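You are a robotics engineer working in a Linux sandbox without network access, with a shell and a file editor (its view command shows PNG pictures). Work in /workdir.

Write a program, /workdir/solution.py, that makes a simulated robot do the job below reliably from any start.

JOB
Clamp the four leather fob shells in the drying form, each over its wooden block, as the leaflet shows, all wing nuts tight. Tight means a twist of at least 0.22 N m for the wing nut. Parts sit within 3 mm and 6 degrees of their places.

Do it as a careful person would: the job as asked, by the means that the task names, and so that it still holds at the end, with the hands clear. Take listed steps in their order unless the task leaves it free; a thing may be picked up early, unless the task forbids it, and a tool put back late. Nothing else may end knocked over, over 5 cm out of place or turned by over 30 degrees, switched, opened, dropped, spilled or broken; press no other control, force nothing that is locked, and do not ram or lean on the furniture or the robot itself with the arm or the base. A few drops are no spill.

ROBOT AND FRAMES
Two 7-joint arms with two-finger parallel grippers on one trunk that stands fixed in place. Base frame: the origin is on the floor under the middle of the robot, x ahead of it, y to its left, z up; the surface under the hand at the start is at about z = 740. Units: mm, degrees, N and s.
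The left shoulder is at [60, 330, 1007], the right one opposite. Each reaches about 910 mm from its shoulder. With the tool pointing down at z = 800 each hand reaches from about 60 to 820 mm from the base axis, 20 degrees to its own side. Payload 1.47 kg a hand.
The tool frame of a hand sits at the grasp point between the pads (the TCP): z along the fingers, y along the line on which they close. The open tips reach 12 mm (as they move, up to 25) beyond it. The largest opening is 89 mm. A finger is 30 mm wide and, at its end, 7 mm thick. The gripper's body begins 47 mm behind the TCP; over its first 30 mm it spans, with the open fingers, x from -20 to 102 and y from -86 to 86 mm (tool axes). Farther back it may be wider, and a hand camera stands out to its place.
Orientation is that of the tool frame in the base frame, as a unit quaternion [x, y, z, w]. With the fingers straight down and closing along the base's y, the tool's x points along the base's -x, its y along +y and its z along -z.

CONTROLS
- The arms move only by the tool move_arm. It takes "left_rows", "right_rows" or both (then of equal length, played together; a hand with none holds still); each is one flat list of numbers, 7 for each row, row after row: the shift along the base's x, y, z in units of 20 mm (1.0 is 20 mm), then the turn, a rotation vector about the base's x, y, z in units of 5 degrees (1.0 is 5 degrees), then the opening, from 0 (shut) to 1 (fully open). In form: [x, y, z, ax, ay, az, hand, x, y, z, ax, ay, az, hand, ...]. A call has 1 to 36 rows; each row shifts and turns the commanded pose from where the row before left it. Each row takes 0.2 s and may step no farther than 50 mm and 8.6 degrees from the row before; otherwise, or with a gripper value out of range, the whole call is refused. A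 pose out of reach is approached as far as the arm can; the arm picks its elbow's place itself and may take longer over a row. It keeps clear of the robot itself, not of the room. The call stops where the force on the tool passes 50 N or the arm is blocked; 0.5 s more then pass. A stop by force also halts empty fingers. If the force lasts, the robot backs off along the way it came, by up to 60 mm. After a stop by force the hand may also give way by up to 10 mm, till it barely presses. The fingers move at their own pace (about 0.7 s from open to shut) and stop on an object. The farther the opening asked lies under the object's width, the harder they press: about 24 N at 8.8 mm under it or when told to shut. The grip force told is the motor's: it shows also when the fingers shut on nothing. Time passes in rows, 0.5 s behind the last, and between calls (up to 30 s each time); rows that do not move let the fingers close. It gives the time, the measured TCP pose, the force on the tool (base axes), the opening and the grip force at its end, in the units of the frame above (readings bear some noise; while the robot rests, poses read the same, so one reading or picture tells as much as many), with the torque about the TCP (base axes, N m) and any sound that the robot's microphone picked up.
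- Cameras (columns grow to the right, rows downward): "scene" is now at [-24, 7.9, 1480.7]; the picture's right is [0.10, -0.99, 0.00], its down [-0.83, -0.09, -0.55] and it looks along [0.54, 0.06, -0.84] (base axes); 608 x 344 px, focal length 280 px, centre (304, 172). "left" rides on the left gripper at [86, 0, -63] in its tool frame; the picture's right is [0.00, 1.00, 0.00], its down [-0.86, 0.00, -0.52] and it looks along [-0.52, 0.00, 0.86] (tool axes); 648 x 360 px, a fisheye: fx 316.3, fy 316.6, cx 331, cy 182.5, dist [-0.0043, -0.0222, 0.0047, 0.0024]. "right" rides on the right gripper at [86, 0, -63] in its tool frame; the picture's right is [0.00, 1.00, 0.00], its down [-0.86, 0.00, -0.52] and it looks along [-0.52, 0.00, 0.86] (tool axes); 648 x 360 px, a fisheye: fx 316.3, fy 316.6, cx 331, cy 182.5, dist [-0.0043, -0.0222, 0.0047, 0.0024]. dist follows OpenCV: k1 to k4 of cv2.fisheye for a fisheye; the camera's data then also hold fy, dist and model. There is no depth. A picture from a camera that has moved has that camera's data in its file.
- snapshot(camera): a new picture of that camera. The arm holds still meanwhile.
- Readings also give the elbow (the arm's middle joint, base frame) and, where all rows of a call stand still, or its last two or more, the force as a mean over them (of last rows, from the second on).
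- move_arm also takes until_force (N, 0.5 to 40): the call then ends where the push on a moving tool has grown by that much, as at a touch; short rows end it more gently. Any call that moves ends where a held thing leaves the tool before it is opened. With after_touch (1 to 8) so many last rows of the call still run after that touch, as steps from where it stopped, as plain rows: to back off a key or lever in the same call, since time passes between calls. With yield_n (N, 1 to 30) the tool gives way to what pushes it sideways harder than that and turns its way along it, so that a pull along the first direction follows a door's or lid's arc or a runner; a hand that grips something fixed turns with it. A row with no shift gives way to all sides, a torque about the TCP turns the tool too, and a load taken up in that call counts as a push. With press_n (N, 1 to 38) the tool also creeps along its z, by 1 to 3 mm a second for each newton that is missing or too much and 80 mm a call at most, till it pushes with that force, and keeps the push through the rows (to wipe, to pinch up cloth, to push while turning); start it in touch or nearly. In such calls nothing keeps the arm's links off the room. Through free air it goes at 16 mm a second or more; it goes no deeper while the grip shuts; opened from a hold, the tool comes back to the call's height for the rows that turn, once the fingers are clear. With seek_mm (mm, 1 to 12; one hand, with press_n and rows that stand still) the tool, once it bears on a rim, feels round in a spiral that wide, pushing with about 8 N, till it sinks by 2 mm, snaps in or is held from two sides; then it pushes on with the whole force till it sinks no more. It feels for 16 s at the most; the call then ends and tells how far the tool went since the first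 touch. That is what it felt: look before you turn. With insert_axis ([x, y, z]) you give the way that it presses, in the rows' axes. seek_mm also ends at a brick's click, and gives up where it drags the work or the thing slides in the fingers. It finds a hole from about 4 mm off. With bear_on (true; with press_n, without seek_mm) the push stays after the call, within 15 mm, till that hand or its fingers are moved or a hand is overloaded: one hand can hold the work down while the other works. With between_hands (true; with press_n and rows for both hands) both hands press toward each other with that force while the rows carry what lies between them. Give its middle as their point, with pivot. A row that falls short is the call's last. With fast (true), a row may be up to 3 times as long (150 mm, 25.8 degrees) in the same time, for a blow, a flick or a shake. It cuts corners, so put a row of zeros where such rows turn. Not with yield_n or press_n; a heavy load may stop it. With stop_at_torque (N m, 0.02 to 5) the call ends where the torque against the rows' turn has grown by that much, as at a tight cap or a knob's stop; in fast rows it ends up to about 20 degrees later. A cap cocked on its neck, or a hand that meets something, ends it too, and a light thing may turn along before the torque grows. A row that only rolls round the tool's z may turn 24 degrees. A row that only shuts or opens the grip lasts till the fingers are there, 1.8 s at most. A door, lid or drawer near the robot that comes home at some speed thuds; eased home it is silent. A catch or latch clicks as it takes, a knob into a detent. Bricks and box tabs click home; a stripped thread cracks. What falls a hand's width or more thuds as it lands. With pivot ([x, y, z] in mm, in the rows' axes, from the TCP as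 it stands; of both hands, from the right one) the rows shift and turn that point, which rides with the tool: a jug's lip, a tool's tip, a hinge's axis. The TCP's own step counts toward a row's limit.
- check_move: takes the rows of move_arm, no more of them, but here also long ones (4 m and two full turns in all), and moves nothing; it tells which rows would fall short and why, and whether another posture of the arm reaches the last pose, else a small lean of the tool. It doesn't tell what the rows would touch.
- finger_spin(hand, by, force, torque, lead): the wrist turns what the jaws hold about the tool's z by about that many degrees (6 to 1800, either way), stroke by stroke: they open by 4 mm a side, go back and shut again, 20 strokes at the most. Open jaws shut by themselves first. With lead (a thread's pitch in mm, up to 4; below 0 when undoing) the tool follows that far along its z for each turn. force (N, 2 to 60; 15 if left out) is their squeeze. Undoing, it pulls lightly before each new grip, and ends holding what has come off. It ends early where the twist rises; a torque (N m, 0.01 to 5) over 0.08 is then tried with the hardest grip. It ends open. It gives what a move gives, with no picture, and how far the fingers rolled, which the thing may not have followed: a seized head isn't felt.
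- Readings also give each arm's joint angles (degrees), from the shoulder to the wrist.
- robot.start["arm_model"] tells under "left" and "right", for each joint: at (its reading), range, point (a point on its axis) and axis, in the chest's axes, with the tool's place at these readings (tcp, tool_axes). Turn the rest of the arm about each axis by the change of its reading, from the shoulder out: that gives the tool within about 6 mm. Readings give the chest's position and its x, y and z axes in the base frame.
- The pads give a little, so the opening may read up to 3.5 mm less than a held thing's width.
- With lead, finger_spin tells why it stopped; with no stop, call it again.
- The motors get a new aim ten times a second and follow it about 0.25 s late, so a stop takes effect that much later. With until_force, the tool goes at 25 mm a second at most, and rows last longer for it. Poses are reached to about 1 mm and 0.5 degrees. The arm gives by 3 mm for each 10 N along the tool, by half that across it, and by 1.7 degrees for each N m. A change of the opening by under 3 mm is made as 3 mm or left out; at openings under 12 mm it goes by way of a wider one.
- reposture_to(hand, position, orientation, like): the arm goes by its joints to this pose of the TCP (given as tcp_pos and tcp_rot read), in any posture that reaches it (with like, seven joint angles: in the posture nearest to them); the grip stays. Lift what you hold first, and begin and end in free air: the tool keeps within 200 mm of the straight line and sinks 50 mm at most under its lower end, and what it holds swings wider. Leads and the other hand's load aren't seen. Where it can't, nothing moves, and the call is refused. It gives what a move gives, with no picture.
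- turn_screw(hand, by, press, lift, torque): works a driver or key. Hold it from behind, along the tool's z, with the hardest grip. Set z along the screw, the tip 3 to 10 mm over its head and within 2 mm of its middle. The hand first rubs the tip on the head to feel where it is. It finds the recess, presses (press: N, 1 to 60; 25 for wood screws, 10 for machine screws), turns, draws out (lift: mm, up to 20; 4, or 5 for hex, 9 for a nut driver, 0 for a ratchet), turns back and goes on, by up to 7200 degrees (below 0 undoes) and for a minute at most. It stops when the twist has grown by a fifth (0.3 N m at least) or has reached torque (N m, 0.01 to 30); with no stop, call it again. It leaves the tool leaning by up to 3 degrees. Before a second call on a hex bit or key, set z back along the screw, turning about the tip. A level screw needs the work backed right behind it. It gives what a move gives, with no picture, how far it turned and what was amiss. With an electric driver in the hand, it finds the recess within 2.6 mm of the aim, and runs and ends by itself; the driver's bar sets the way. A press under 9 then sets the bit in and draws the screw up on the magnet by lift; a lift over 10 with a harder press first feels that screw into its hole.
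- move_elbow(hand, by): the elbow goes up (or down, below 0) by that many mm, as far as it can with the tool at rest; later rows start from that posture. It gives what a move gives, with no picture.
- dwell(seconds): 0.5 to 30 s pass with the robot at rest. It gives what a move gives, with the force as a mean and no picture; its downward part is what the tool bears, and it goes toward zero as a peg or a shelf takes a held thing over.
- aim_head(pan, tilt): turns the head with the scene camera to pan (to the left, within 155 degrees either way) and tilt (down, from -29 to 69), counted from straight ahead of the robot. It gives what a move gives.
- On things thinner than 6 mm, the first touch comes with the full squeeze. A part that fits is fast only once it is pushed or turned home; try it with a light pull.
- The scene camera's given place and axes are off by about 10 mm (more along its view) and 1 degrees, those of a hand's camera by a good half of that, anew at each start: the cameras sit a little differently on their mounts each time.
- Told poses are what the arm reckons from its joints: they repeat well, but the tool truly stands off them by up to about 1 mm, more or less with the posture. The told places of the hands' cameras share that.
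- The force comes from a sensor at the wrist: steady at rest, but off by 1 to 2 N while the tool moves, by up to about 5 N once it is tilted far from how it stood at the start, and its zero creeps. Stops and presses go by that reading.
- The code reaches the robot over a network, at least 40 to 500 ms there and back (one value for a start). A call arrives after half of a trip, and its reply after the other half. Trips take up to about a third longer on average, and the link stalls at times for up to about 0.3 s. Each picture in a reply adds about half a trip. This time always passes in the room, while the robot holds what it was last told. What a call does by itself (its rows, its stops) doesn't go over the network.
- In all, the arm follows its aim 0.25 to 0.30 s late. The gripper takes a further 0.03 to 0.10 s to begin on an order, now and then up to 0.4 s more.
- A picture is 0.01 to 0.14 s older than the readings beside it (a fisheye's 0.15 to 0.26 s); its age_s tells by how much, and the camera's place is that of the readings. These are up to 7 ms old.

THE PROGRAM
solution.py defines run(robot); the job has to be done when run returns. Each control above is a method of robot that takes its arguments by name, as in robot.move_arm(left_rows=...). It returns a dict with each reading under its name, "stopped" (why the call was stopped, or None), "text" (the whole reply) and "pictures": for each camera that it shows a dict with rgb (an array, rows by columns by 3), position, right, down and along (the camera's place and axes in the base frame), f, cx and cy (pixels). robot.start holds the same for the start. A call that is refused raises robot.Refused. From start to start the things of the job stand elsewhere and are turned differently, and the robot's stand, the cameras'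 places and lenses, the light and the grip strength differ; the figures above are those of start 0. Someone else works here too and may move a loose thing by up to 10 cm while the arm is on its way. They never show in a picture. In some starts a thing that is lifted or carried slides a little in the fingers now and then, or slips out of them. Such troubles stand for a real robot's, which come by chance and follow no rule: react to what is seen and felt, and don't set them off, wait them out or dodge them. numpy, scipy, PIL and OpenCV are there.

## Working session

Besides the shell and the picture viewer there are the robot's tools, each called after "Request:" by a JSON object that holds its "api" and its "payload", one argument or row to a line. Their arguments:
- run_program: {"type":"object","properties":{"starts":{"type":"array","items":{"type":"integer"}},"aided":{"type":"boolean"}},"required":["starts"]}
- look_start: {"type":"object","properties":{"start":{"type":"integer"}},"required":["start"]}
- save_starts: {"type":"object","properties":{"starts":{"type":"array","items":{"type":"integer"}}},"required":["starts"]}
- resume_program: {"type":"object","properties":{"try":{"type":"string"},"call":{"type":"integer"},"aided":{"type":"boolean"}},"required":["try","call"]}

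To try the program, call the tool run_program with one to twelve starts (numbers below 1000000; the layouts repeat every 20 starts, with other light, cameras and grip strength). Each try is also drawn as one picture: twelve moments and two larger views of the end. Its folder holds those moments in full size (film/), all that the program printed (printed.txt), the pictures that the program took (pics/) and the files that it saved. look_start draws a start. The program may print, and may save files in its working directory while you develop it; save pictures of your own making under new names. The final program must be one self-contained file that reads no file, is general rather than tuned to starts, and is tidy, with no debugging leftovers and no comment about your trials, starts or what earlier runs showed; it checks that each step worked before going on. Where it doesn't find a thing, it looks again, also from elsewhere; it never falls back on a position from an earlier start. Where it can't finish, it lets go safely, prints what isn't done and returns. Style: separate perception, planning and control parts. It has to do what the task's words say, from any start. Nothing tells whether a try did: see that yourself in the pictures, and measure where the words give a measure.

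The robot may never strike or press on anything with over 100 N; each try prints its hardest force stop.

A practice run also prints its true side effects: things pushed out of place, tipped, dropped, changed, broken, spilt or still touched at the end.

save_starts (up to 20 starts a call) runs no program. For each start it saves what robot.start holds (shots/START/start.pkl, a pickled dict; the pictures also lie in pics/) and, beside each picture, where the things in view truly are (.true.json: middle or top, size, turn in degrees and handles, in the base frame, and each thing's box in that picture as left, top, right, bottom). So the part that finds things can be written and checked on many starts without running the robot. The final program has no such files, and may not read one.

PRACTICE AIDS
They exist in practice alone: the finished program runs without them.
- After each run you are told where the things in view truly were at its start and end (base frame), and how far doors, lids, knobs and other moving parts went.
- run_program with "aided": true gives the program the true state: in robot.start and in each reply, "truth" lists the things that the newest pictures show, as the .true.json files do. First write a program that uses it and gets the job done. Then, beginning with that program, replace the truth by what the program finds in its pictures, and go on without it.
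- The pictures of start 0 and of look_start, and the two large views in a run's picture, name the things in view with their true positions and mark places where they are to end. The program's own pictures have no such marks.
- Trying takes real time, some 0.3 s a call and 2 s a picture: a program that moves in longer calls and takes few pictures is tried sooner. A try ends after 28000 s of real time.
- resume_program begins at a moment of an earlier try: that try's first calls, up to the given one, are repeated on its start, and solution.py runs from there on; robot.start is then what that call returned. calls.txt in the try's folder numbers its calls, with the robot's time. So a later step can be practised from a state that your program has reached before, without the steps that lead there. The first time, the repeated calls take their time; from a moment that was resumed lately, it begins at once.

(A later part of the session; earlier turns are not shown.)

```bash
cd /workdir; cat src/a_geometry.py src/b_shapes.py
```

```text
"""Clamp four leather fob shells in the drying form.

The leaflet's order: blocks on their pins, shells over the blocks, clamp frame, washers, wing nuts.
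Parts of this file: geometry, shapes, perception, planning, control, the job.
Units are mm, degrees and N. A pose is a 4 x 4 matrix in the base frame unless said otherwise.
"""
import contextlib
import copy
import functools
import itertools
from dataclasses import dataclass

import cv2
import numpy as np
from scipy.spatial.transform import Rotation

# ======================================================================================
# Geometry
# ======================================================================================

X, Y, Z = np.eye(3)


def turn(axis, degrees):
    return Rotation.from_rotvec(np.radians(degrees) * np.asarray(axis, float)).as_matrix()


def from_rotvec(degrees):
    return cv2.Rodrigues(np.radians(np.asarray(degrees, float)))[0]


def to_rotvec(rotation):
    return np.degrees(Rotation.from_matrix(rotation).as_rotvec())


def pose(place=(0, 0, 0), rotation=None):
    result = np.eye(4)
    result[:3, 3] = place
    if rotation is not None:
        result[:3, :3] = rotation
    return result


def level_pose(x, y, z, yaw=0.0):
    return pose((x, y, z), turn(Z, yaw))


def inverse(T):
    return pose(-T[:3, :3].T @ T[:3, 3], T[:3, :3].T)


def carry(T, points):
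    return np.asarray(points, float) @ T[:3, :3].T + T[:3, 3]


def shifted(T, shift):
    return pose(T[:3, 3] + shift, T[:3, :3])


def nudged(T, step):
    """T shifted by step[:3] and turned about its origin by step[3:], both along the outer axes."""
    return pose(T[:3, 3] + step[:3], from_rotvec(step[3:6]) @ T[:3, :3])


def difference(to, start):
    """The step that takes start to `to`, as nudged() reads it."""
    return np.r_[to[:3, 3] - start[:3, 3], to_rotvec(to[:3, :3] @ start[:3, :3].T)]


def norm(vector):
    return float(np.linalg.norm(vector))


def unit(vectors):
    return np.divide(vectors, np.linalg.norm(vectors, axis=-1, keepdims=True) + 1e-12)


def wrap(degrees):
    return (degrees + 180.0) % 360.0 - 180.0


def azimuth(vector):
    return float(np.degrees(np.arctan2(vector[1], vector[0])))


def heading_vector(degrees):
    return turn(Z, degrees)[:, 0]


def angle_between(a, b):
    return float(np.degrees(np.arccos(np.clip(unit(a) @ unit(b), -1, 1))))


def tilt(T):
    return angle_between(T[:3, 2], Z)


def swing(a, b):
    """The smallest rotation that takes direction a to direction b."""
    return turn(unit(np.cross(a, b) + 1e-6 * X), angle_between(a, b))


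def apart(A, B):
    """Level distance between two poses."""
    return norm(A[:2, 3] - B[:2, 3])



# ======================================================================================
# Shapes: what the parts look like and where they belong
# ======================================================================================

# Kinds of edge: a body's outline, the rim of a bright face, an engraved line, a corner of polished metal,
# a dark hole, a shaded wall.
OUTLINE, RIM, LINE, GLINT, HOLE, SHADE = range(6)


def outline(circles, grow=0.0, step=2.5):
    """Points and outward normals round the convex hull of circles (x, y, r), given anticlockwise."""
    circles = np.array(circles, float)
    sides = [0.0]
    if len(circles) > 1:
        runs = np.roll(circles, -1, 0) - circles
        sides = np.arctan2(runs[:, 1], runs[:, 0]) - np.arccos(-runs[:, 2] / np.hypot(runs[:, 0], runs[:, 1]))
    points, normals = [], []
    for i, (x, y, r) in enumerate(circles):
        sweep = (sides[i] - sides[i - 1]) % (2 * np.pi) or 2 * np.pi
        count = int(max(sweep * r / step, sweep * 3) + 1)
        angles = sides[i - 1] + sweep * (np.arange(count) + 0.5) / count
        normals.append(np.c_[np.cos(angles), np.sin(angles)])
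        points.append((x, y) + (r + grow) * normals[-1])
        if len(circles) > 1:
            side = np.array([np.cos(sides[i]), np.sin(sides[i])])
            ends = [c[:2] + (c[2] + grow) * side for c in (circles[i], circles[(i + 1) % len(circles)])]
            count = int(norm(ends[1] - ends[0]) / step + 1)
            points.append(np.linspace(*ends, 2 * count + 1)[1::2])
            normals.append(np.tile(side, (count, 1)))
    return np.vstack(points), np.vstack(normals)


def oblong(length, width, radius):
    corners = ((1, 1), (-1, 1), (-1, -1), (1, -1))
    return [(i * (length / 2 - radius), j * (width / 2 - radius), radius) for i, j in corners]


def disc(radius, x=0.0, y=0.0):
    return [(x, y, radius)]


def placed(circles, T):
    return [(*carry(T, (x, y, 0))[:2], r) for x, y, r in circles]


def at_height(points, z):
    return np.c_[points, np.full(len(points), z)]


def solid(circles, profile):
    """A convex body as a stack of outlines; the profile lists (height, growth)."""
    return np.vstack([at_height(outline(circles, grow)[0], z) for z, grow in profile])


def box(xs, ys, zs, step=1000.0):
    """The corners of a box, or points all through it at about the given step."""
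    runs = [np.linspace(low, high, int(np.ceil((high - low) / step)) + 1) for low, high in (xs, ys, zs)]
    return np.array(list(itertools.product(*runs)))


def domed(bottom, top, fillet, grow=0.0):
    angles = np.radians([0, 20, 40, 60, 75, 90])
    return [(bottom, grow)] + [(top - fillet * (1 - np.sin(a)), grow - fillet * (1 - np.cos(a))) for a in angles]


def mark(circles, z, style, grow=0.0, face=1, cut_out=False, step=2.5, axes=np.eye(3)):
    """An edge round a flat face, as rows of point, outward direction, the face's normal, and style."""
    points, normals = outline(circles, grow, step)
    vectors = at_height(points, z), at_height(-normals if cut_out else normals, 0), at_height(0 * points, face)
    return np.column_stack([rows @ axes.T for rows in vectors] + [np.full(len(points), style)])


@dataclass(eq=False)
class Shape:
    """Convex bodies, the edges that show on them, and how the thing lies and is held."""

    name: str
    colour: np.ndarray
    bodies: list
    marks: list = ()
    drawn: list = None  # The bodies whose outlines show; all, if left out.
    dome: np.ndarray = None  # A body that shows dark against the others too.
    sunk_to: float = -np.inf  # No outline shows below this height.
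    period: float = 360  # It looks the same after this turn about its z.
    usual_sides: tuple = ((0, 0, -1),)  # The sides on which it is laid out,
    other_sides: tuple = ()  # and those on which it may land.
    topple: float = 70  # Let go at this tilt or less, it falls upright.
    waist: tuple = (0, 0, 0)  # The point between the pads,
    grip_height: float = 0  # the height of the fingertips over its foot,
    closings: tuple = ((90, 0),)  # and the headings along which the fingers may close, with their costs.

    def __post_init__(self):
        self.drawn = self.bodies if self.drawn is None else self.drawn
        self.marks = np.vstack([np.zeros((0, 10)), *self.marks])
        self.points = np.vstack(self.bodies)
        self.middle = (self.points.min(0) + self.points.max(0)) / 2
        self.radius = np.linalg.norm(self.points[:, :2], axis=1).max()

    def bottom(self, T):
        return carry(T, self.points)[:, 2].min()

    def centre(self, T):
        return carry(T, self.middle)

    def resting(self, rotation, level, place=(0, 0)):
        """The pose in which the shape, so turned, rests on that level with its middle over the place."""
        T = pose(-rotation @ self.middle, rotation)
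        return shifted(T, (place[0], place[1], level - self.bottom(T)))

    def twins(self, T):
        """The poses in which the shape looks just as it does at T."""
        return [T @ level_pose(0, 0, 0, yaw) for yaw in np.arange(0, 360, self.period)]

    def twin_nearest(self, T, other):
        return max(self.twins(T), key=lambda twin: twin[:3, 0] @ other[:3, 0])


# Colours are (log red / green, log green / blue), counted from the colour of the mat.
MAT, GREY, WOOD, TAN, BROWN, BRASS = np.array(
    [(0, 0), (0.19, -0.14), (0.37, 0.21), (0.38, 0.14), (0.54, 0.10), (0.43, 0.62)])

FOOTPRINT = {"square": oblong(52, 33, 7), "oval": [(-10.0, 0, 17.4), (16.6, 0, 13.0)]}
PIN_OFFSET = {"square": 10.0, "oval": 15.0}
PERIOD = {"square": 180, "oval": 360}
WAIST = {"square": (0, 0, 7), "oval": (-8, 0, 7)}
LONG_SIDES = {"square": ((0, 1, 0),), "oval": ((0.17, 1, 0), (0.17, -1, 0))}

# The origin of the base is in the middle of its top face, that of every other shape in its underside.
BASE_THICKNESS, FLANGE, FRAME_THICKNESS, WASHER_THICKNESS = 16.0, 3.0, 10.0, 4.0
PIN_RADIUS, PIN_HEIGHT, STUD_HEIGHT, BLOCK_HEIGHT, SHELL_HEIGHT = 2.6, 10.0, 29.2, 14.0, 17.0
HUB_RADIUS, HUB_HEIGHT, WING_SPAN, WING_THICKNESS, LEAD_IN, THREAD_PITCH = 8.3, 11.0, 38.0, 3.4, 5.0, 1.25
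FRAME_TOP = FLANGE + FRAME_THICKNESS
WASHER_TOP = FRAME_TOP + WASHER_THICKNESS
SEATS = [("oval", level_pose(44, -34, 0)), ("square", level_pose(45, 34, 0)),
         ("oval", level_pose(-44, 34, 0, 180)), ("square", level_pose(-45, -34, 0))]
STUDS = [(108, 45), (-108, -45), (108, -45), (-108, 45)]


def block_shape(form):
    marks = [mark(disc(3.1, x), z, HOLE, face=face, step=1.0)
             for x in (-PIN_OFFSET[form], PIN_OFFSET[form]) for z, face in ((BLOCK_HEIGHT, 1), (0, -1))]
    return Shape(form + " block", WOOD, [solid(FOOTPRINT[form], domed(0, BLOCK_HEIGHT, 5.3))], marks,
                 period=PERIOD[form], other_sides=((0, 0, 1), *LONG_SIDES[form]),
                 waist=WAIST[form], grip_height=3.5, closings=((90, 0), (0, 3)))


def shell_shape(form):
    flange = solid(FOOTPRINT[form], [(0, 13.1), (FLANGE, 13.1)])
    dome = solid(FOOTPRINT[form], [(FLANGE, 4.3)] + domed(FLANGE, SHELL_HEIGHT, 8.0, 3.0))
    hollow = mark(FOOTPRINT[form], 0, HOLE, grow=0.5, face=-1)
    return Shape(form + " shell", BROWN if form == "square" else TAN, [flange, dome], [hollow], dome=dome,
                 period=PERIOD[form], other_sides=((0, 0, 1),), topple=73,
                 waist=WAIST[form], grip_height=1.0, closings=((90, 0), (0, 3)))


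def stud_body(x, y):
    return solid(disc(3.9, x, y), [(0, 0), (STUD_HEIGHT - 0.8, 0), (STUD_HEIGHT, -0.7)])


def base_shape():
    plate = oblong(260, 150, 0.3)
    pins = [solid(placed(disc(PIN_RADIUS, x), seat), domed(0, PIN_HEIGHT, 1.5))
            for form, seat in SEATS for x in (-PIN_OFFSET[form], PIN_OFFSET[form])]
    marks = [mark(plate, 0, RIM, step=3.0)] + [mark(placed(FOOTPRINT[form], seat), 0, LINE) for form, seat in SEATS]
    bodies = [solid(plate, [(-BASE_THICKNESS, 0), (0, 0)])] + pins + [stud_body(x, y) for x, y in STUDS]
    return Shape("base", GREY, bodies, marks, drawn=pins, period=180)


def frame_shape():
    plate, top = oblong(250, 135, 7.7), FRAME_THICKNESS
    knob = solid(disc(10.5), [(top, -2), (top + 13, 0), (top + 28, 0)])
    marks = [mark(plate, top, RIM, step=3.0)]
    marks += [mark(placed(FOOTPRINT[form], seat), top, RIM, grow=4.6, cut_out=True) for form, seat in SEATS]
    marks += [mark(disc(4.6, x, y), top, RIM, cut_out=True) for x, y in STUDS]
    return Shape("frame", GREY, [solid(plate, [(0, 0), (top, 0)]), knob], marks, drawn=[], period=180,
                 grip_height=top + 5, closings=((90, 0), (60, 2), (120, 2), (0, 4)))


def washer_shape():
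    body = solid(disc(12.1), [(0, -0.4), (0.5, 0), (WASHER_THICKNESS - 0.5, 0), (WASHER_THICKNESS, -0.4)])
    holes = [mark(disc(4.5), z, HOLE, face=face, step=1.0) for z, face in ((WASHER_THICKNESS, 1), (0, -1))]
    return Shape("washer", BRASS, [body], holes, period=30, other_sides=((0, 1, -1.2), (0, 1, -0.45)),
                 grip_height=-1.5, closings=tuple((heading, 0) for heading in range(0, 180, 30)))


def nut_shape():
    wing = np.array([(7, 3.2), (10.6, 3.2), (17.3, 9.8), (19, 13), (19, 19.4), (16.6, 22), (12.4, 22),
                     (10.4, 20.5), (6.4, 11.5)])
    half = WING_THICKNESS / 2
    wings = [np.vstack([np.c_[side * wing[:, 0], np.full(len(wing), y), wing[:, 1]] for y in (-half, half)])
             for side in (-1, 1)]
    hub = solid(disc(HUB_RADIUS), [(0, 0), (HUB_HEIGHT, -0.2)])
    ends = [mark(disc(radius), z, GLINT, face=face, cut_out=radius < 5, step=1.2)
            for radius in (4.3, HUB_RADIUS - 0.3) for z, face in ((HUB_HEIGHT - 0.3, 1), (0, -1))]
    flanks = np.vstack([mark(at_height(wing, 0), half * face, GLINT, face=face, axes=turn(Z, yaw) @ turn(X, 90))
                        for face in (1, -1) for yaw in (0, 180)])
    marks = ends + [flanks[np.abs(flanks[:, 0]) > HUB_RADIUS]]
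    return Shape("wing nut", GREY, [hub] + wings, marks, period=180,
                 usual_sides=((0, 0, -1), (0, 1, 0), (0, 1, 0.6)), other_sides=((0, 0, 1),), topple=28,
                 waist=(0, 0, 16), grip_height=8.0, closings=((0, 0),))


def leaflet_shape():
    """A sheet that leans back on a prop; the origin is in the middle of its foot, and x points behind it."""
    half, run, height, depth = 212, 153, 265, 205
    sheet = np.array([(x, y, z) for y in (-half, half) for x, z in ((0, 0), (run, height))], float)
    slices = [box((run * low, depth), (-half, half), (height * low, height * (low + 0.025)))
              for low in np.arange(0, 1, 0.025)]
    return Shape("leaflet", GREY, slices, drawn=[sheet])


BLOCK = {form: block_shape(form) for form in FOOTPRINT}
SHELL = {form: shell_shape(form) for form in FOOTPRINT}
BASE, FRAME, WASHER, NUT, LEAFLET = base_shape(), frame_shape(), washer_shape(), nut_shape(), leaflet_shape()
STUD = Shape("stud", GREY, [stud_body(0, 0)], [mark(disc(3.2), STUD_HEIGHT, OUTLINE, step=1.0)], sunk_to=WASHER_TOP + 2)
FITTINGS = Shape("pins and studs", GREY, BASE.bodies[1:])
SMALL_PARTS = [*BLOCK.values(), *SHELL.values(), WASHER, NUT]


@dataclass(eq=False)
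class Place:
    """Where a part belongs in the base's frame, and how far over that it meets what guides it."""

    shape: Shape
    pose: np.ndarray
    entry: float
    on_stud: bool = False

    def poses(self):
        return (WASHER if self.on_stud else self.shape).twins(self.pose)


STEPS = {
    "blocks": [Place(BLOCK[form], seat, PIN_HEIGHT) for form, seat in SEATS],
    "shells": [Place(SHELL[form], seat, BLOCK_HEIGHT) for form, seat in SEATS],
    "frame": [Place(FRAME, level_pose(0, 0, FLANGE), STUD_HEIGHT - FLANGE)],
    "washers": [Place(WASHER, level_pose(x, y, FRAME_TOP), STUD_HEIGHT - FRAME_TOP, True) for x, y in STUDS],
    "wing nuts": [Place(NUT, level_pose(x, y, STUD_HEIGHT - LEAD_IN), LEAD_IN, True) for x, y in STUDS],
}
PLACES = [place for step in STEPS.values() for place in step]

FULL_GAP = 88.8


def fingertip(gap):
    """How far the tips reach beyond the TCP: the fingers swing on arms."""
    return float(np.interp(gap, (0, 18, 27, 40, 53, 71, 89), (24.4, 25.2, 25.0, 24.1, 22.5, 18.3, 12.3)))


@functools.lru_cache(None)
def finger_bodies(gap, step=1000.0):
    """The two fingers in the tool frame."""
    tip, half = fingertip(gap), gap / 2
    finger = [box((-15, 15), (half, half + 7), (tip - 24, tip), step),
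              box((-15, 15), (half, half + 13), (tip - 52, tip - 22), 2 * step),
              box((-18, 18), (max(half - 12, 0), half + 24), (-50, tip - 50), 3 * step)]
    return finger + [body * (1, -1, 1) for body in finger]


def finger_points(gap):
    return np.vstack(finger_bodies(round(gap), 5.0))


# The hand behind its fingers, in the tool frame: linkage, camera, palm and wrist.
HAND_POINTS = np.vstack([box((-20, 20), (-78, 78), (-85, -47), 16), box((62, 102), (-24, 24), (-90, -47), 12),
                         box((-42, 42), (-68, 68), (-150, -85), 22), box((-50, 50), (-50, 50), (-300, -150), 25)])
```

```bash
cd /workdir; cat src/c_perception.py
```

```text
# ======================================================================================
# Perception: shapes are found by colour, then laid onto the edges in the pictures
# ======================================================================================

CAMERA_MOUNT = pose((86.1, 0, -63), turn(Y, -31.15) @ turn(Z, 90))

# Spreads of a guessed pose: x, y, z in mm, turns about them in degrees.
LOOSE = (10, 10, 5, 8, 8, 15)
LEVEL = (20, 20, 1, 0.01, 0.01, 6)


def blur(image, sigma):
    return cv2.GaussianBlur(image, (0, 0), sigma)


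def sample(image, pixels):
    pixels = pixels.astype(np.float32)
    return cv2.remap(image, pixels[..., 0], pixels[..., 1], cv2.INTER_LINEAR, borderMode=cv2.BORDER_REPLICATE)


def fill_hull(image, pixels, value):
    cv2.fillConvexPoly(image, cv2.convexHull(np.round(pixels).astype(np.int32)), value)


def round_kernel(size):
    return cv2.getStructuringElement(cv2.MORPH_ELLIPSE, (size, size))


class Grid:
    """A level map whose columns run along x and whose rows run along y."""

    def __init__(self, low, high, cell):
        self.low, self.cell = np.array(low[:2], float), cell
        self.columns, self.rows = ((np.array(high[:2]) - self.low) / cell + 1).astype(int)

    def pixels(self, points):
        return (np.asarray(points)[..., :2] - self.low) / self.cell

    def places(self, pixels):
        return np.asarray(pixels) * self.cell + self.low

    def all_places(self, z):
        places = self.places(np.dstack(np.meshgrid(np.arange(self.columns), np.arange(self.rows))))
        return np.dstack([places, np.full(places.shape[:2], z)])


TABLE_HEIGHT = 740.0
WORK_AREA = Grid((330, -450), (800, 450), 5.0)


class Optics:
    """What is learnt about one camera: how it sits on its mount, and how it shows the mat."""

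    def __init__(self):
        self.correction = np.eye(4)
        self.mat_samples = []

    def learn_mat(self, tones):
        """Take a sample of the mat's colour from tones of the work area, where it is the least red of large things."""
        colours = tones[tones[:, 0] > np.log(30), 1:]
        if len(colours) > 1000:
            colour = np.median(colours[colours[:, 0] <= np.quantile(colours[:, 0], 0.15)], axis=0)
            for _ in range(3):
                colour = np.median(colours[np.linalg.norm(colours - colour, axis=1) < 0.08], axis=0)
            self.mat_samples.append(colour)

    @property
    def mat_colour(self):
        return np.median(self.mat_samples or [(-0.13, 0.24)], axis=0)


class View:
    """One picture with its camera. The gap of the fingers is given for a hand's camera."""

    def __init__(self, picture, optics, gap=None):
        axes = np.column_stack([picture["right"], picture["down"], picture["along"]])
        self.told = pose(picture["position"], Rotation.from_matrix(axes).as_matrix())
        self.tool = self.told @ inverse(CAMERA_MOUNT)
        self.optics, self.gap = optics, gap
        self.focal = np.array([picture["f"], picture.get("fy", picture["f"])])
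        self.centre = np.array([picture["cx"], picture["cy"]])
        self.fisheye = picture["dist"] if picture.get("model") == "fisheye" else None
        self.rgb = blur(picture["rgb"].astype(np.float32), 0.7)
        self.glare = self.rgb[..., 1] > 245
        self.rgb *= max(95 / (self.rgb.mean() + 1), 1)
        self.size = np.array(self.rgb.shape[1::-1])
        logs = np.log(blur(self.rgb, 0.7) + 4)
        self.tones = np.dstack([logs[..., 1], logs[..., 0] - logs[..., 1], logs[..., 1] - logs[..., 2]])
        if len(optics.mat_samples) < 7:
            tones, known = self.from_above(WORK_AREA, TABLE_HEIGHT)
            optics.learn_mat(tones[known])
        self.tones[..., 1:] -= optics.mat_colour
        self.tones[..., 2] = np.minimum(self.tones[..., 2], BRASS[1])  # Cameras differ widely in how deep yellow shows.

    @property
    def camera(self):
        return self.told @ self.optics.correction

    @property
    def eye(self):
        return self.camera[:3, 3]

    def project(self, points, camera=None):
        camera = self.camera if camera is None else camera
        seen = (np.asarray(points) - camera[:3, 3]) @ camera[:3, :3]
        if self.fisheye is None:
            return seen[..., :2] / np.maximum(seen[..., 2:], 1) * self.focal + self.centre
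        radius = np.linalg.norm(seen[..., :2], axis=-1, keepdims=True) + 1e-9
        angle = np.arctan2(radius, seen[..., 2:])
        bent = angle * np.polyval(np.r_[self.fisheye[::-1], 1], np.minimum(angle, 1.4) ** 2)
        return seen[..., :2] * bent / radius * self.focal + self.centre

    def on_level(self, pixels, z):
        """Where the lines of sight through these pixels meet the level z."""
        plane = (np.asarray(pixels, float) - self.centre) / self.focal
        bent = np.linalg.norm(plane, axis=-1, keepdims=True) + 1e-9
        angle = np.arctan(bent)
        if self.fisheye is not None:
            for _ in range(8):
                angle = bent / np.polyval(np.r_[self.fisheye[::-1], 1], angle ** 2)
        rays = np.concatenate([plane * np.sin(angle) / bent, np.cos(angle)], -1) @ self.camera[:3, :3].T
        return self.eye + rays * (z - self.eye[2]) / np.minimum(rays[..., 2:], -1e-3)

    def hidden(self, covers=()):
        """Mask of what the picture's border, the fingers and the covers (shape, pose) hide."""
        mask = np.ones(self.size[::-1], np.uint8)
        mask[1:-1, 1:-1] = 0
        bodies = [carry(T, body) for shape, T in covers for body in shape.bodies]
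        if self.gap is not None:
            bodies += [carry(self.tool, body) for body in finger_bodies(round(self.gap))]
            columns, rows = np.meshgrid(np.arange(self.size[0]), np.arange(self.size[1]))
            mask[np.hypot(columns - self.centre[0], rows - self.centre[1]) > self.focal[0]] = 1
        for body in bodies:
            fill_hull(mask, self.project(body), 1)
        return cv2.dilate(mask, round_kernel(7)).astype(np.float32)

    def from_above(self, grid, z, covers=()):
        """The tones of the level z on a grid, and where they are known."""
        pixels = self.project(grid.all_places(z))
        return sample(self.tones, pixels), sample(self.hidden(covers), pixels) < 0.5


class Overhead:
    """A view redrawn as from straight above its camera, true to scale on the level z."""

    def __init__(self, view, grid, z, covers):
        self.eye, self.grid, self.z = view.eye, grid, z
        self.tones, self.known = view.from_above(grid, z, covers)
        scaled = self.tones * np.float32((1, 3, 2))
        dx, dy = (cv2.Sobel(scaled, -1, i, 1 - i) / 8 for i in (1, 0))
        across = [np.linalg.norm(dx * np.cos(a) + dy * np.sin(a), axis=2) for a in np.arange(8) * np.pi / 8]
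        edges = [np.tanh(np.maximum(across[k] - across[k - 4], 0) / 0.05).astype(np.float32) for k in range(8)]
        self.edges = np.array([np.where(self.known, blur(cv2.dilate(edge, round_kernel(3)), 0.7), np.float32(0.25))
                               for edge in edges])

    def project(self, points):
        return self.grid.pixels(self.eye + (points - self.eye) * (self.z - self.eye[2]) / (points - self.eye)[..., 2:])

    def likeness(self, colour, radius):
        """How much of the colour there is near each cell, from 0 to 1."""
        like = np.exp(-0.5 * np.square((self.tones[..., 1:] - colour) / 0.09).sum(2)) * self.known
        size = radius / self.grid.cell
        return cv2.dilate(blur(like.astype(np.float32), size / 5), round_kernel(int(size / 3) * 2 + 1))


def edge_normals(corners):
    sides = np.roll(corners, -1, 0) - corners
    return unit(np.c_[sides[:, 1], -sides[:, 0]])


def mirrors_ceiling(sight, normals):
    """Whether polished faces, seen from the directions `sight`, show the bright ceiling rather than the table."""
    facing = (sight * normals).sum(1)
    return (facing > 0) & (2 * facing * normals[:, 2] > sight[:, 2])


def visible_marks(shape, T, view):
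    """The marks that face the view, as rows of point, normal in the picture, and style."""
    points, styles = shape.marks[:, :3], shape.marks[:, 9]
    places, outward, faces = carry(T, points), shape.marks[:, 3:6] @ T[:3, :3].T, shape.marks[:, 6:9] @ T[:3, :3].T
    sight = unit(view.eye - places)
    contrast = np.where(styles == GLINT, 1 * mirrors_ceiling(sight, faces) - mirrors_ceiling(sight, outward), 1)
    tangents = view.project(places + 0.1 * np.cross(faces, outward)) - view.project(places)
    normals = unit(np.c_[-tangents[:, 1], tangents[:, 0]]) * contrast[:, None]
    return np.c_[points, normals, styles][((sight * faces).sum(1) > 0.3) & (contrast != 0)]


def contour(shape, T, view, step=3.0):
    """The shape's edges as the view would show them: points of the shape, normals in the picture, styles."""
    hulls = []
    for body in shape.drawn:
        pixels = view.project(carry(T, body))
        order = cv2.convexHull(pixels.astype(np.float32), returnPoints=False)[:, 0]
        hulls.append((body[order], pixels[order]))
    rows, from_top = [], (view.eye - T[:3, 3]) @ T[:3, 2] > 0
    for body, (points, corners) in zip(shape.drawn, hulls):
        lengths = np.linalg.norm(np.roll(corners, -1, 0) - corners, axis=1)
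        run = np.r_[0, np.cumsum(lengths)]
        along = np.arange(step / 2, run[-1], step)
        side = np.searchsorted(run, along) - 1
        share = ((along - run[side]) / lengths[side])[:, None]
        between = points[side] + share * (np.roll(points, -1, 0) - points)[side]
        pixels = corners[side] + share * (np.roll(corners, -1, 0) - corners)[side]
        outside = np.ones(len(side), bool)
        for _, other in hulls:
            if other is not corners:
                normals = edge_normals(other)
                outside &= (pixels @ normals.T - (other * normals).sum(1)).max(1) > 1
        shown = (outside | (body is shape.dome and from_top)) & (between[:, 2] > shape.sunk_to)
        rows.append(np.c_[between, edge_normals(corners)[side], np.where(outside, OUTLINE, SHADE)][shown])
    rows.append(visible_marks(shape, T, view))
    rows = np.vstack(rows)
    return rows[:, :3], rows[:, 3:5], rows[:, 5].astype(int)


class Edges:
    """For each visible point of a shape's contour, the best edge of the picture within `reach` pixels."""

    def __init__(self, shape, T, view, hidden, reach):
        points, normals, styles = contour(shape, T, view)
        pixels = view.project(carry(T, points))
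        visible = sample(hidden, pixels[:, None])[:, 0] < 0.5 if len(points) else np.zeros(0, bool)
        self.view, self.total = view, len(points)
        self.points, self.normals, self.styles = points[visible], normals[visible], styles[visible]
        self.found, self.strength = pixels[visible], np.zeros(visible.sum())
        if visible.any():
            self._search(reach)

    def _search(self, reach):
        offsets = np.arange(-reach - 2.5, reach + 2.51, 0.5)
        colours = sample(self.view.rgb, self.found[:, None] + offsets[:, None] * self.normals[:, None])
        colours /= colours.mean(1, keepdims=True) + 12
        change = colours[:, 6:-2] - colours[:, 2:-6]
        brighter = change.mean(2)
        hue = np.hypot(change[..., 0] - change[..., 1], 0.7 * (change[..., 1] - change[..., 2]))
        groove = ((colours[:, 8:] + colours[:, :-8]) / 2 - colours[:, 4:-4]).mean(2)
        slope, contrast = (colours[:, 8:] - colours[:, :-8]).mean(2), np.hypot(brighter, 3 * hue)
        by_style = [contrast, -brighter, 2 * groove, 3 * hue - brighter, brighter, slope]
        response = np.choose(self.styles[:, None], by_style)
        offsets = offsets[4:-4]
        peak = (response[:, 1:-1] >= response[:, :-2]) & (response[:, 1:-1] > response[:, 2:])
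        merit = np.where(peak, response[:, 1:-1], 0) * np.exp(-0.5 * (offsets[1:-1] / reach) ** 2)
        best, index = merit.argmax(1) + 1, np.arange(len(merit))
        before, top, after = (response[index, best + k] for k in (-1, 0, 1))
        fine = np.clip((after - before) / (2 * np.maximum(2 * top - before - after, 1e-6)), -1, 1)
        self.found = self.found + (offsets[best] + 0.5 * fine)[:, None] * self.normals
        self.strength = np.where(merit.max(1) > 0, np.clip((top - 0.025) / 0.1, 0, 1), 0)

    def misses(self, T, camera=None):
        return ((self.view.project(carry(T, self.points), camera) - self.found) * self.normals).sum(1)

    def agreement(self, T):
        return np.sqrt(self.strength) * np.exp(-0.5 * (self.misses(T) / np.where(self.styles == SHADE, 2, 1)) ** 2)


def robust_step(misses, weights, offset, spread, softness):
    """Gauss-Newton step for misses(step), drawn toward -offset with the given spread."""
    step, probe = np.zeros(len(offset)), 0.02
    start = misses(step)
    slopes = np.column_stack([(misses(probe * axis) - start) / probe for axis in np.eye(len(step))])
    prior = np.diag(1 / np.square(np.asarray(spread, float)))
    for _ in range(6):
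        weighted = slopes.T * weights / (1 + ((start + slopes @ step) / softness) ** 2)
        step = -np.linalg.solve(weighted @ slopes + prior, weighted @ start + prior @ offset)
    return step


class Sighting:
    """A fitted pose, with the shares of its outer and inner contour that lie on edges of the pictures."""

    def __init__(self, shape, T, quality=0.0, detail=0.0, visible=0.0, sight=Z):
        self.shape, self.pose, self.quality, self.detail, self.visible = shape, T, quality, detail, visible
        self.sight = sight  # The direction from which it was seen, along which the pose is least sure.

    @property
    def centre(self):
        return self.shape.centre(self.pose)

    def moved(self, shift):
        return Sighting(self.shape, shifted(self.pose, shift), self.quality, self.detail, self.visible, self.sight)

    @property
    def merit(self):
        return self.quality * (0.6 + 0.4 * self.detail) * min(self.visible + 0.4, 1)


def fit(shape, guess, views, spread, reaches=(6, 4, 2, 2), covers=(), axes=np.eye(3), start=None):
    """Lay the shape onto the views. The spread of the guess is given along `axes`."""
    both_axes = np.kron(np.eye(2), axes)
    hidden = [view.hidden(covers) for view in views]
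    T = guess if start is None else start
    for reach in reaches:
        edges = [Edges(shape, T, view, mask, reach) for view, mask in zip(views, hidden)]
        weights = np.concatenate([e.strength * np.where(e.styles == SHADE, 0.15, 1) for e in edges])
        step = robust_step(lambda s: np.concatenate([e.misses(nudged(T, both_axes @ s)) for e in edges]),
                           weights, both_axes.T @ difference(T, guess), spread, max(reach / 3, 0.7))
        T = nudged(T, both_axes @ step)
    agreements = [e.agreement(T) for e in edges]
    outer = [a[e.styles < HOLE] for a, e in zip(agreements, edges)]
    inner = np.concatenate([a[e.styles >= HOLE] for a, e in zip(agreements, edges)])
    return Sighting(shape, T, quality=min((a.mean() for a in outer if len(a) >= 10), default=0.0),
                    detail=inner.mean() if len(inner) >= 10 else 0.8,
                    visible=max(len(e.points) / max(e.total, 1) for e in edges), sight=unit(views[-1].eye - T[:3, 3]))


def fit_thoroughly(shape, guess, views, spread, reaches=(6, 4, 2, 2), **options):
    """fit(), begun anew from jolts of the best pose so far, as edges that lie close are easily mistaken."""
    best = fit(shape, guess, views, spread, reaches, **options)
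    jolts = np.diag([1.5, 1.5, 1.5, 7, 7, 7])
    for jolt in np.vstack([jolts, -jolts])[::-1]:
        if best.quality < 0.8:
            other = fit(shape, guess, views, spread, (3, 2, 2), start=nudged(best.pose, jolt), **options)
            best = other if other.merit > best.merit + 0.01 else best
    return best


def tempered(sighting, guess, view, covers):
    """The fitted pose, drawn back to the guess in each direction that only a few, far or slanting edges vouch for."""
    T = sighting.pose
    edges = Edges(sighting.shape, T, view, view.hidden(covers), 2)
    step = robust_step(lambda s: edges.misses(nudged(T, s)), edges.agreement(T), difference(T, guess),
                       (0.2, 0.2, 0.3, 0.01, 0.01, 0.2), softness=100)
    return nudged(T, step)


def search(shape, sides, view, middle, span, covers=(), count=16, yaws=None):
    """Rough poses, best first, in which the shape may rest on one of the sides within the span round the middle."""
    z, tile = middle[2] + min(shape.middle[2], 7), 64
    cell = 1.4 * (view.eye[2] - z) / view.focal[0]
    margin, tiles = int(2.2 * shape.radius / cell + 8), int(2 * span / cell / tile + 1)
    half = (tiles * tile / 2 + margin) * cell
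    grid = Grid(np.subtract(middle, half), np.add(middle, half), cell)
    top = Overhead(view, grid, z, covers)
    likeness = top.likeness(shape.colour, shape.radius)
    windows = np.lib.stride_tricks.sliding_window_view(top.edges, (tile, tile), axis=(1, 2))
    yaw_step = np.clip(np.degrees(4 * cell / shape.radius), 3, 20)
    rests = [shape.resting(turn(Z, yaw) @ swing(side, -Z), middle[2]) for side in sides
             for yaw in np.arange(*(yaws or (0, 360 if any(side[:2]) else shape.period)), yaw_step)]
    best, which = np.zeros(likeness.shape, np.float32), np.zeros(likeness.shape, int)
    for corner in margin + tile * np.array(list(np.ndindex(tiles, tiles))):
        area = np.s_[corner[1]:corner[1] + tile, corner[0]:corner[0] + tile]
        if likeness[area].max() < 0.3:
            continue
        scores = []
        for rest in rests:
            T = shifted(rest, (*grid.places(corner + tile // 2), 0))
            points, normals, _ = contour(shape, T, top, step=2.0)
            keep = slice(None, None, len(points) // 120 + 1)
            starts = np.round(top.project(carry(T, points[keep]))).astype(int) - tile // 2
            columns, rows = np.clip(starts, 0, np.array(windows.shape[2:0:-1]) - 1).T
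            direction = np.round(np.arctan2(normals[keep, 1], normals[keep, 0]) / (np.pi / 8)).astype(int) % 8
            scores.append(windows[direction, rows, columns].mean(0))
        best[area], which[area] = np.max(scores, 0) * np.minimum(likeness[area] / 0.4, 1), np.argmax(scores, 0)
    found = []
    while len(found) < count and best.max() > 0.3:
        row, column = np.unravel_index(best.argmax(), best.shape)
        found.append(shifted(rests[which[row, column]], (*grid.places((column, row)), 0)))
        cv2.circle(best, (int(column), int(row)), int(0.2 * shape.radius / cell + 2), 0, -1)
    return found


def looks_right(sighting, view, covers=(), on_table=False):
    """Whether the picture has the shape's colour within its outline.

    A wing nut shows it only where it glints. A washer may glare, and is no patch of a larger yellow thing.
    """
    shape, mask = sighting.shape, np.zeros(view.size[::-1], np.uint8)
    for body in shape.bodies:
        fill_hull(mask, view.project(carry(sighting.pose, body)), 1)
    shown = view.hidden(covers) < 0.5
    inside = cv2.erode(mask, round_kernel(3)) > 0
    around = cv2.dilate(mask, round_kernel(31 if shape is WASHER else 15)) > cv2.dilate(mask, round_kernel(7))
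    unlike = np.linalg.norm(view.tones[..., 1:] - shape.colour, axis=2)

    def share(pixels, area):
        return np.sum(pixels & area & shown) / max(np.sum(area & shown), 1)

    if shape is WASHER:
        return share((unlike < 0.3) | view.glare, inside) > 0.45 and share(unlike < 0.2, around) < 0.2
    if shape is NUT:
        return share(unlike < 0.14, inside) > 0.15 + 1.5 * on_table * share(unlike < 0.14, around)
    return share(unlike < 0.14, inside) > 0.45


def overlap(a, b):
    """Whether two sightings cannot both be true."""
    if (a.shape is FRAME) != (b.shape is FRAME):
        return False
    return norm((a.centre - b.centre)[:2]) < 0.55 * (a.shape.radius + b.shape.radius)


def distinct(sightings):
    """The best of each group of sightings that overlap."""
    kept = []
    for sighting in sorted(sightings, key=lambda s: -s.merit):
        if not any(overlap(sighting, other) for other in kept):
            kept.append(sighting)
    return kept


def spot(shapes, view, middle, span, covers, any_side=True, on_table=True):
    """The loose parts that a view shows within the span round the middle, which also gives their level."""
    found = []
    for shape in shapes:
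        sides = shape.usual_sides + (shape.other_sides if any_side else ())
        for T in search(shape, sides, view, middle, span, covers):
            sighting = fit(shape, T, [view], LOOSE, (4, 3, 2, 2), covers)
            if sighting.merit > 0.45 and looks_right(sighting, view, covers, on_table):
                found.append(sighting)
    return distinct(found)


def find_large(shape, view, middle, span, covers=(), yaws=None, spread=LEVEL):
    """The base, the frame or the leaflet in a view, or None."""
    guesses = search(shape, shape.usual_sides, view, middle, span, covers, yaws=yaws)
    found = [fit(shape, T, [view], spread, (8, 5, 3, 2), covers) for T in guesses]
    found = [s for s in found if s.merit > 0.4 and looks_right(s, view, covers)]
    return max(found, key=lambda s: s.merit, default=None)


def refit_leaflet(guess, view, covers):
    """The leaflet's pose from a view of its foot, or the guess if that is not seen well."""
    starts = [guess @ pose((x, y, 0)) for x in (-30, -10, 10) for y in (-15, 15)]
    found = [fit(LEAFLET, guess, [view], (20, 20, 0.01, 0.01, 0.01, 2), (14, 8, 4, 2), covers, start=T) for T in starts]
    best = max(found, key=lambda s: s.quality)
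    return best.pose if best.quality > 0.7 else guess


def find_stud(over, base_top, view, covers):
    """How far the stud stands from where it is expected, under the pose `over`."""
    guess = pose((*over[:2, 3], base_top))
    seen = fit_thoroughly(STUD, guess, [view], (0.7, 0.7, 0.1, 0.01, 0.01, 0.01), (3, 2, 2), covers=covers)
    return (seen.pose - guess)[:3, 3] * (1, 1, 0) * (seen.quality > 0.55 and seen.visible > 0.55)


def turned_over(shape, T):
    about_middle = pose(shape.middle, turn(X, 180)) @ pose(-shape.middle)
    return T @ about_middle


def identify(part, views, covers=()):
    """What lies where the part was seen, from close views, or None. Other parts and ways of lying are tried too."""

    def best_of(guesses):
        found = [fit(shape, T, views, LOOSE, (10, 6, 4, 2, 2), covers) for shape, T in guesses]
        found = [s for s in found if norm((s.centre - part.centre)[:2]) < 20 + part.shape.radius]
        return max(found, key=lambda s: s.merit + 0.03 * (tilt(s.pose) < 35) + 0.05 * (s.shape is part.shape),
                   default=Sighting(part.shape, part.pose))

    best = best_of([(part.shape, part.pose)])
    if best.merit < 0.8:
        foot = (*part.centre[:2], part.shape.bottom(part.pose))
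        guesses = [(shape, T) for shape in ([FRAME] if part.shape is FRAME else SMALL_PARTS)
                   for T in search(shape, shape.usual_sides + shape.other_sides, views[-1], foot, 30, count=5)]
        guesses += [(part.shape, shifted(part.pose, nearer * part.sight)) for nearer in (-12, 12, 24)]
        best = best_of([(best.shape, best.pose)] + guesses)
    shape = best.shape
    if (0, 0, 1) in shape.other_sides:
        best = best_of([(shape, best.pose), (shape, turned_over(shape, best.pose))])
    best = fit_thoroughly(best.shape, best.pose, views, LOOSE, (2, 2), covers=covers)
    if best.merit < 0.5 or not any(looks_right(best, view, covers) for view in views):
        return None
    if shape is WASHER and tilt(best.pose) > 90:
        best.pose = turned_over(shape, best.pose)
    return best


def fit_held(shape, grip, view):
    """The held part in the tool frame, given as `grip` before it may have slid or swung between the pads."""
    guess, axes, pads = view.tool @ grip, view.tool[:3, :3], pose((0, 0, fingertip(view.gap) - 5))
    best = fit_thoroughly(shape, guess, [view], (1, 1.5, 2, 1.5, 4, 3), axes=axes)
    if best.merit < 0.72:
        for swung, slid in itertools.product((0, -12, 12, -25, 25), (0, 4, 9)):
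            seed = view.tool @ pads @ pose((0, 0, slid), turn(Y, swung)) @ inverse(pads) @ grip
            other = fit(shape, seed, [view], (3, 1.5, 3, 1.5, 6, 3), axes=axes)
            if other.merit > best.merit + 0.05:
                best = other
    best.pose = inverse(view.tool) @ best.pose
    return best


def fit_in_place(shape, guess, view, covers):
    """A part that is expected in its place on the form."""
    return fit_thoroughly(shape, guess, [view], (1.5, 1.5, 1, 1.5, 1.5, 5), covers=covers)


def fit_on_stud(guess, view):
    """A wing nut on its stud, however far it may have turned from the guess."""
    spread, reaches = (1.5, 1.5, 2, 0.3, 0.3, 10), (10, 6, 4, 2, 2)
    best = fit_thoroughly(NUT, guess, [view], spread, reaches)
    if best.quality < 0.62:
        others = [fit(NUT, guess @ level_pose(0, 0, 0, yaw), [view], spread, reaches) for yaw in range(30, 151, 20)]
        best = max([best] + others, key=lambda s: s.quality + 0.05 * (s is best))
    return best


def calibrate(views, seen, guess, height_spread):
    """Fit the camera's place on its mount, and the frame's pose, to views in which the frame was `seen`."""
    optics, T = views[0].optics, guess
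    edges = [Edges(FRAME, FRAME.twin_nearest(S, T), view, view.hidden(), 3) for view, S in zip(views, seen)]
    for number, softness in enumerate((20, 6, 2, 1, 0.7, 0.7)):
        if number >= 3:
            edges = [Edges(FRAME, T, view, view.hidden(), 3) for view in views]

        def misses(step):
            correction = nudged(optics.correction, step[6:])
            return np.concatenate([e.misses(nudged(T, step[:6]), e.view.told @ correction) for e in edges])

        offset = np.r_[difference(T, guess), difference(optics.correction, np.eye(4))]
        spread = (30, 30, height_spread, 0.005, 0.005, 10, 5, 5, 5, 0.6, 0.6, 0.6)
        step = robust_step(misses, np.concatenate([e.strength for e in edges]), offset, spread, softness)
        T, optics.correction = nudged(T, step[:6]), nudged(optics.correction, step[6:])
    return Sighting(FRAME, T, min(e.agreement(T).mean() for e in edges if len(e.points)), 1.0, 1.0)


BOARD_HEIGHT, UNKNOWN_HEIGHT = 7.0, 30.0


def ground_heights(view, grid, table, covers=()):
    """How high the ground may be over the table, told by its colour, and where the view shows it."""
    tones, known = view.from_above(grid, table, covers)
    tones = blur(tones, 1.0)
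    lit = tones[..., 0] > np.log(20)
    mat = lit & (np.linalg.norm(tones[..., 1:] - MAT, axis=2) < 0.09)
    board = lit & (np.linalg.norm(tones[..., 1:] - WOOD, axis=2) < 0.16)
    heights = np.select([mat, board], [0, BOARD_HEIGHT], UNKNOWN_HEIGHT).astype(np.float32)
    thin_seams_removed = cv2.morphologyEx(heights, cv2.MORPH_OPEN, round_kernel(5))
    return np.maximum(thin_seams_removed, np.minimum(heights, BOARD_HEIGHT)), known


def table_corners(view, grid, table):
    """The corners of the rectangle round the mat."""
    heights, known = ground_heights(view, grid, table)
    mat = cv2.morphologyEx(((heights == 0) & known).astype(np.uint8), cv2.MORPH_OPEN, round_kernel(9))
    _, labels, stats, _ = cv2.connectedComponentsWithStats(mat)
    areas = stats[1:, cv2.CC_STAT_AREA]
    large = np.isin(labels, 1 + np.flatnonzero(areas > 0.05 * areas.max(initial=0)))
    if not large.any():
        return None
    return grid.places(cv2.boxPoints(cv2.minAreaRect(cv2.findNonZero(large.astype(np.uint8)))))
```

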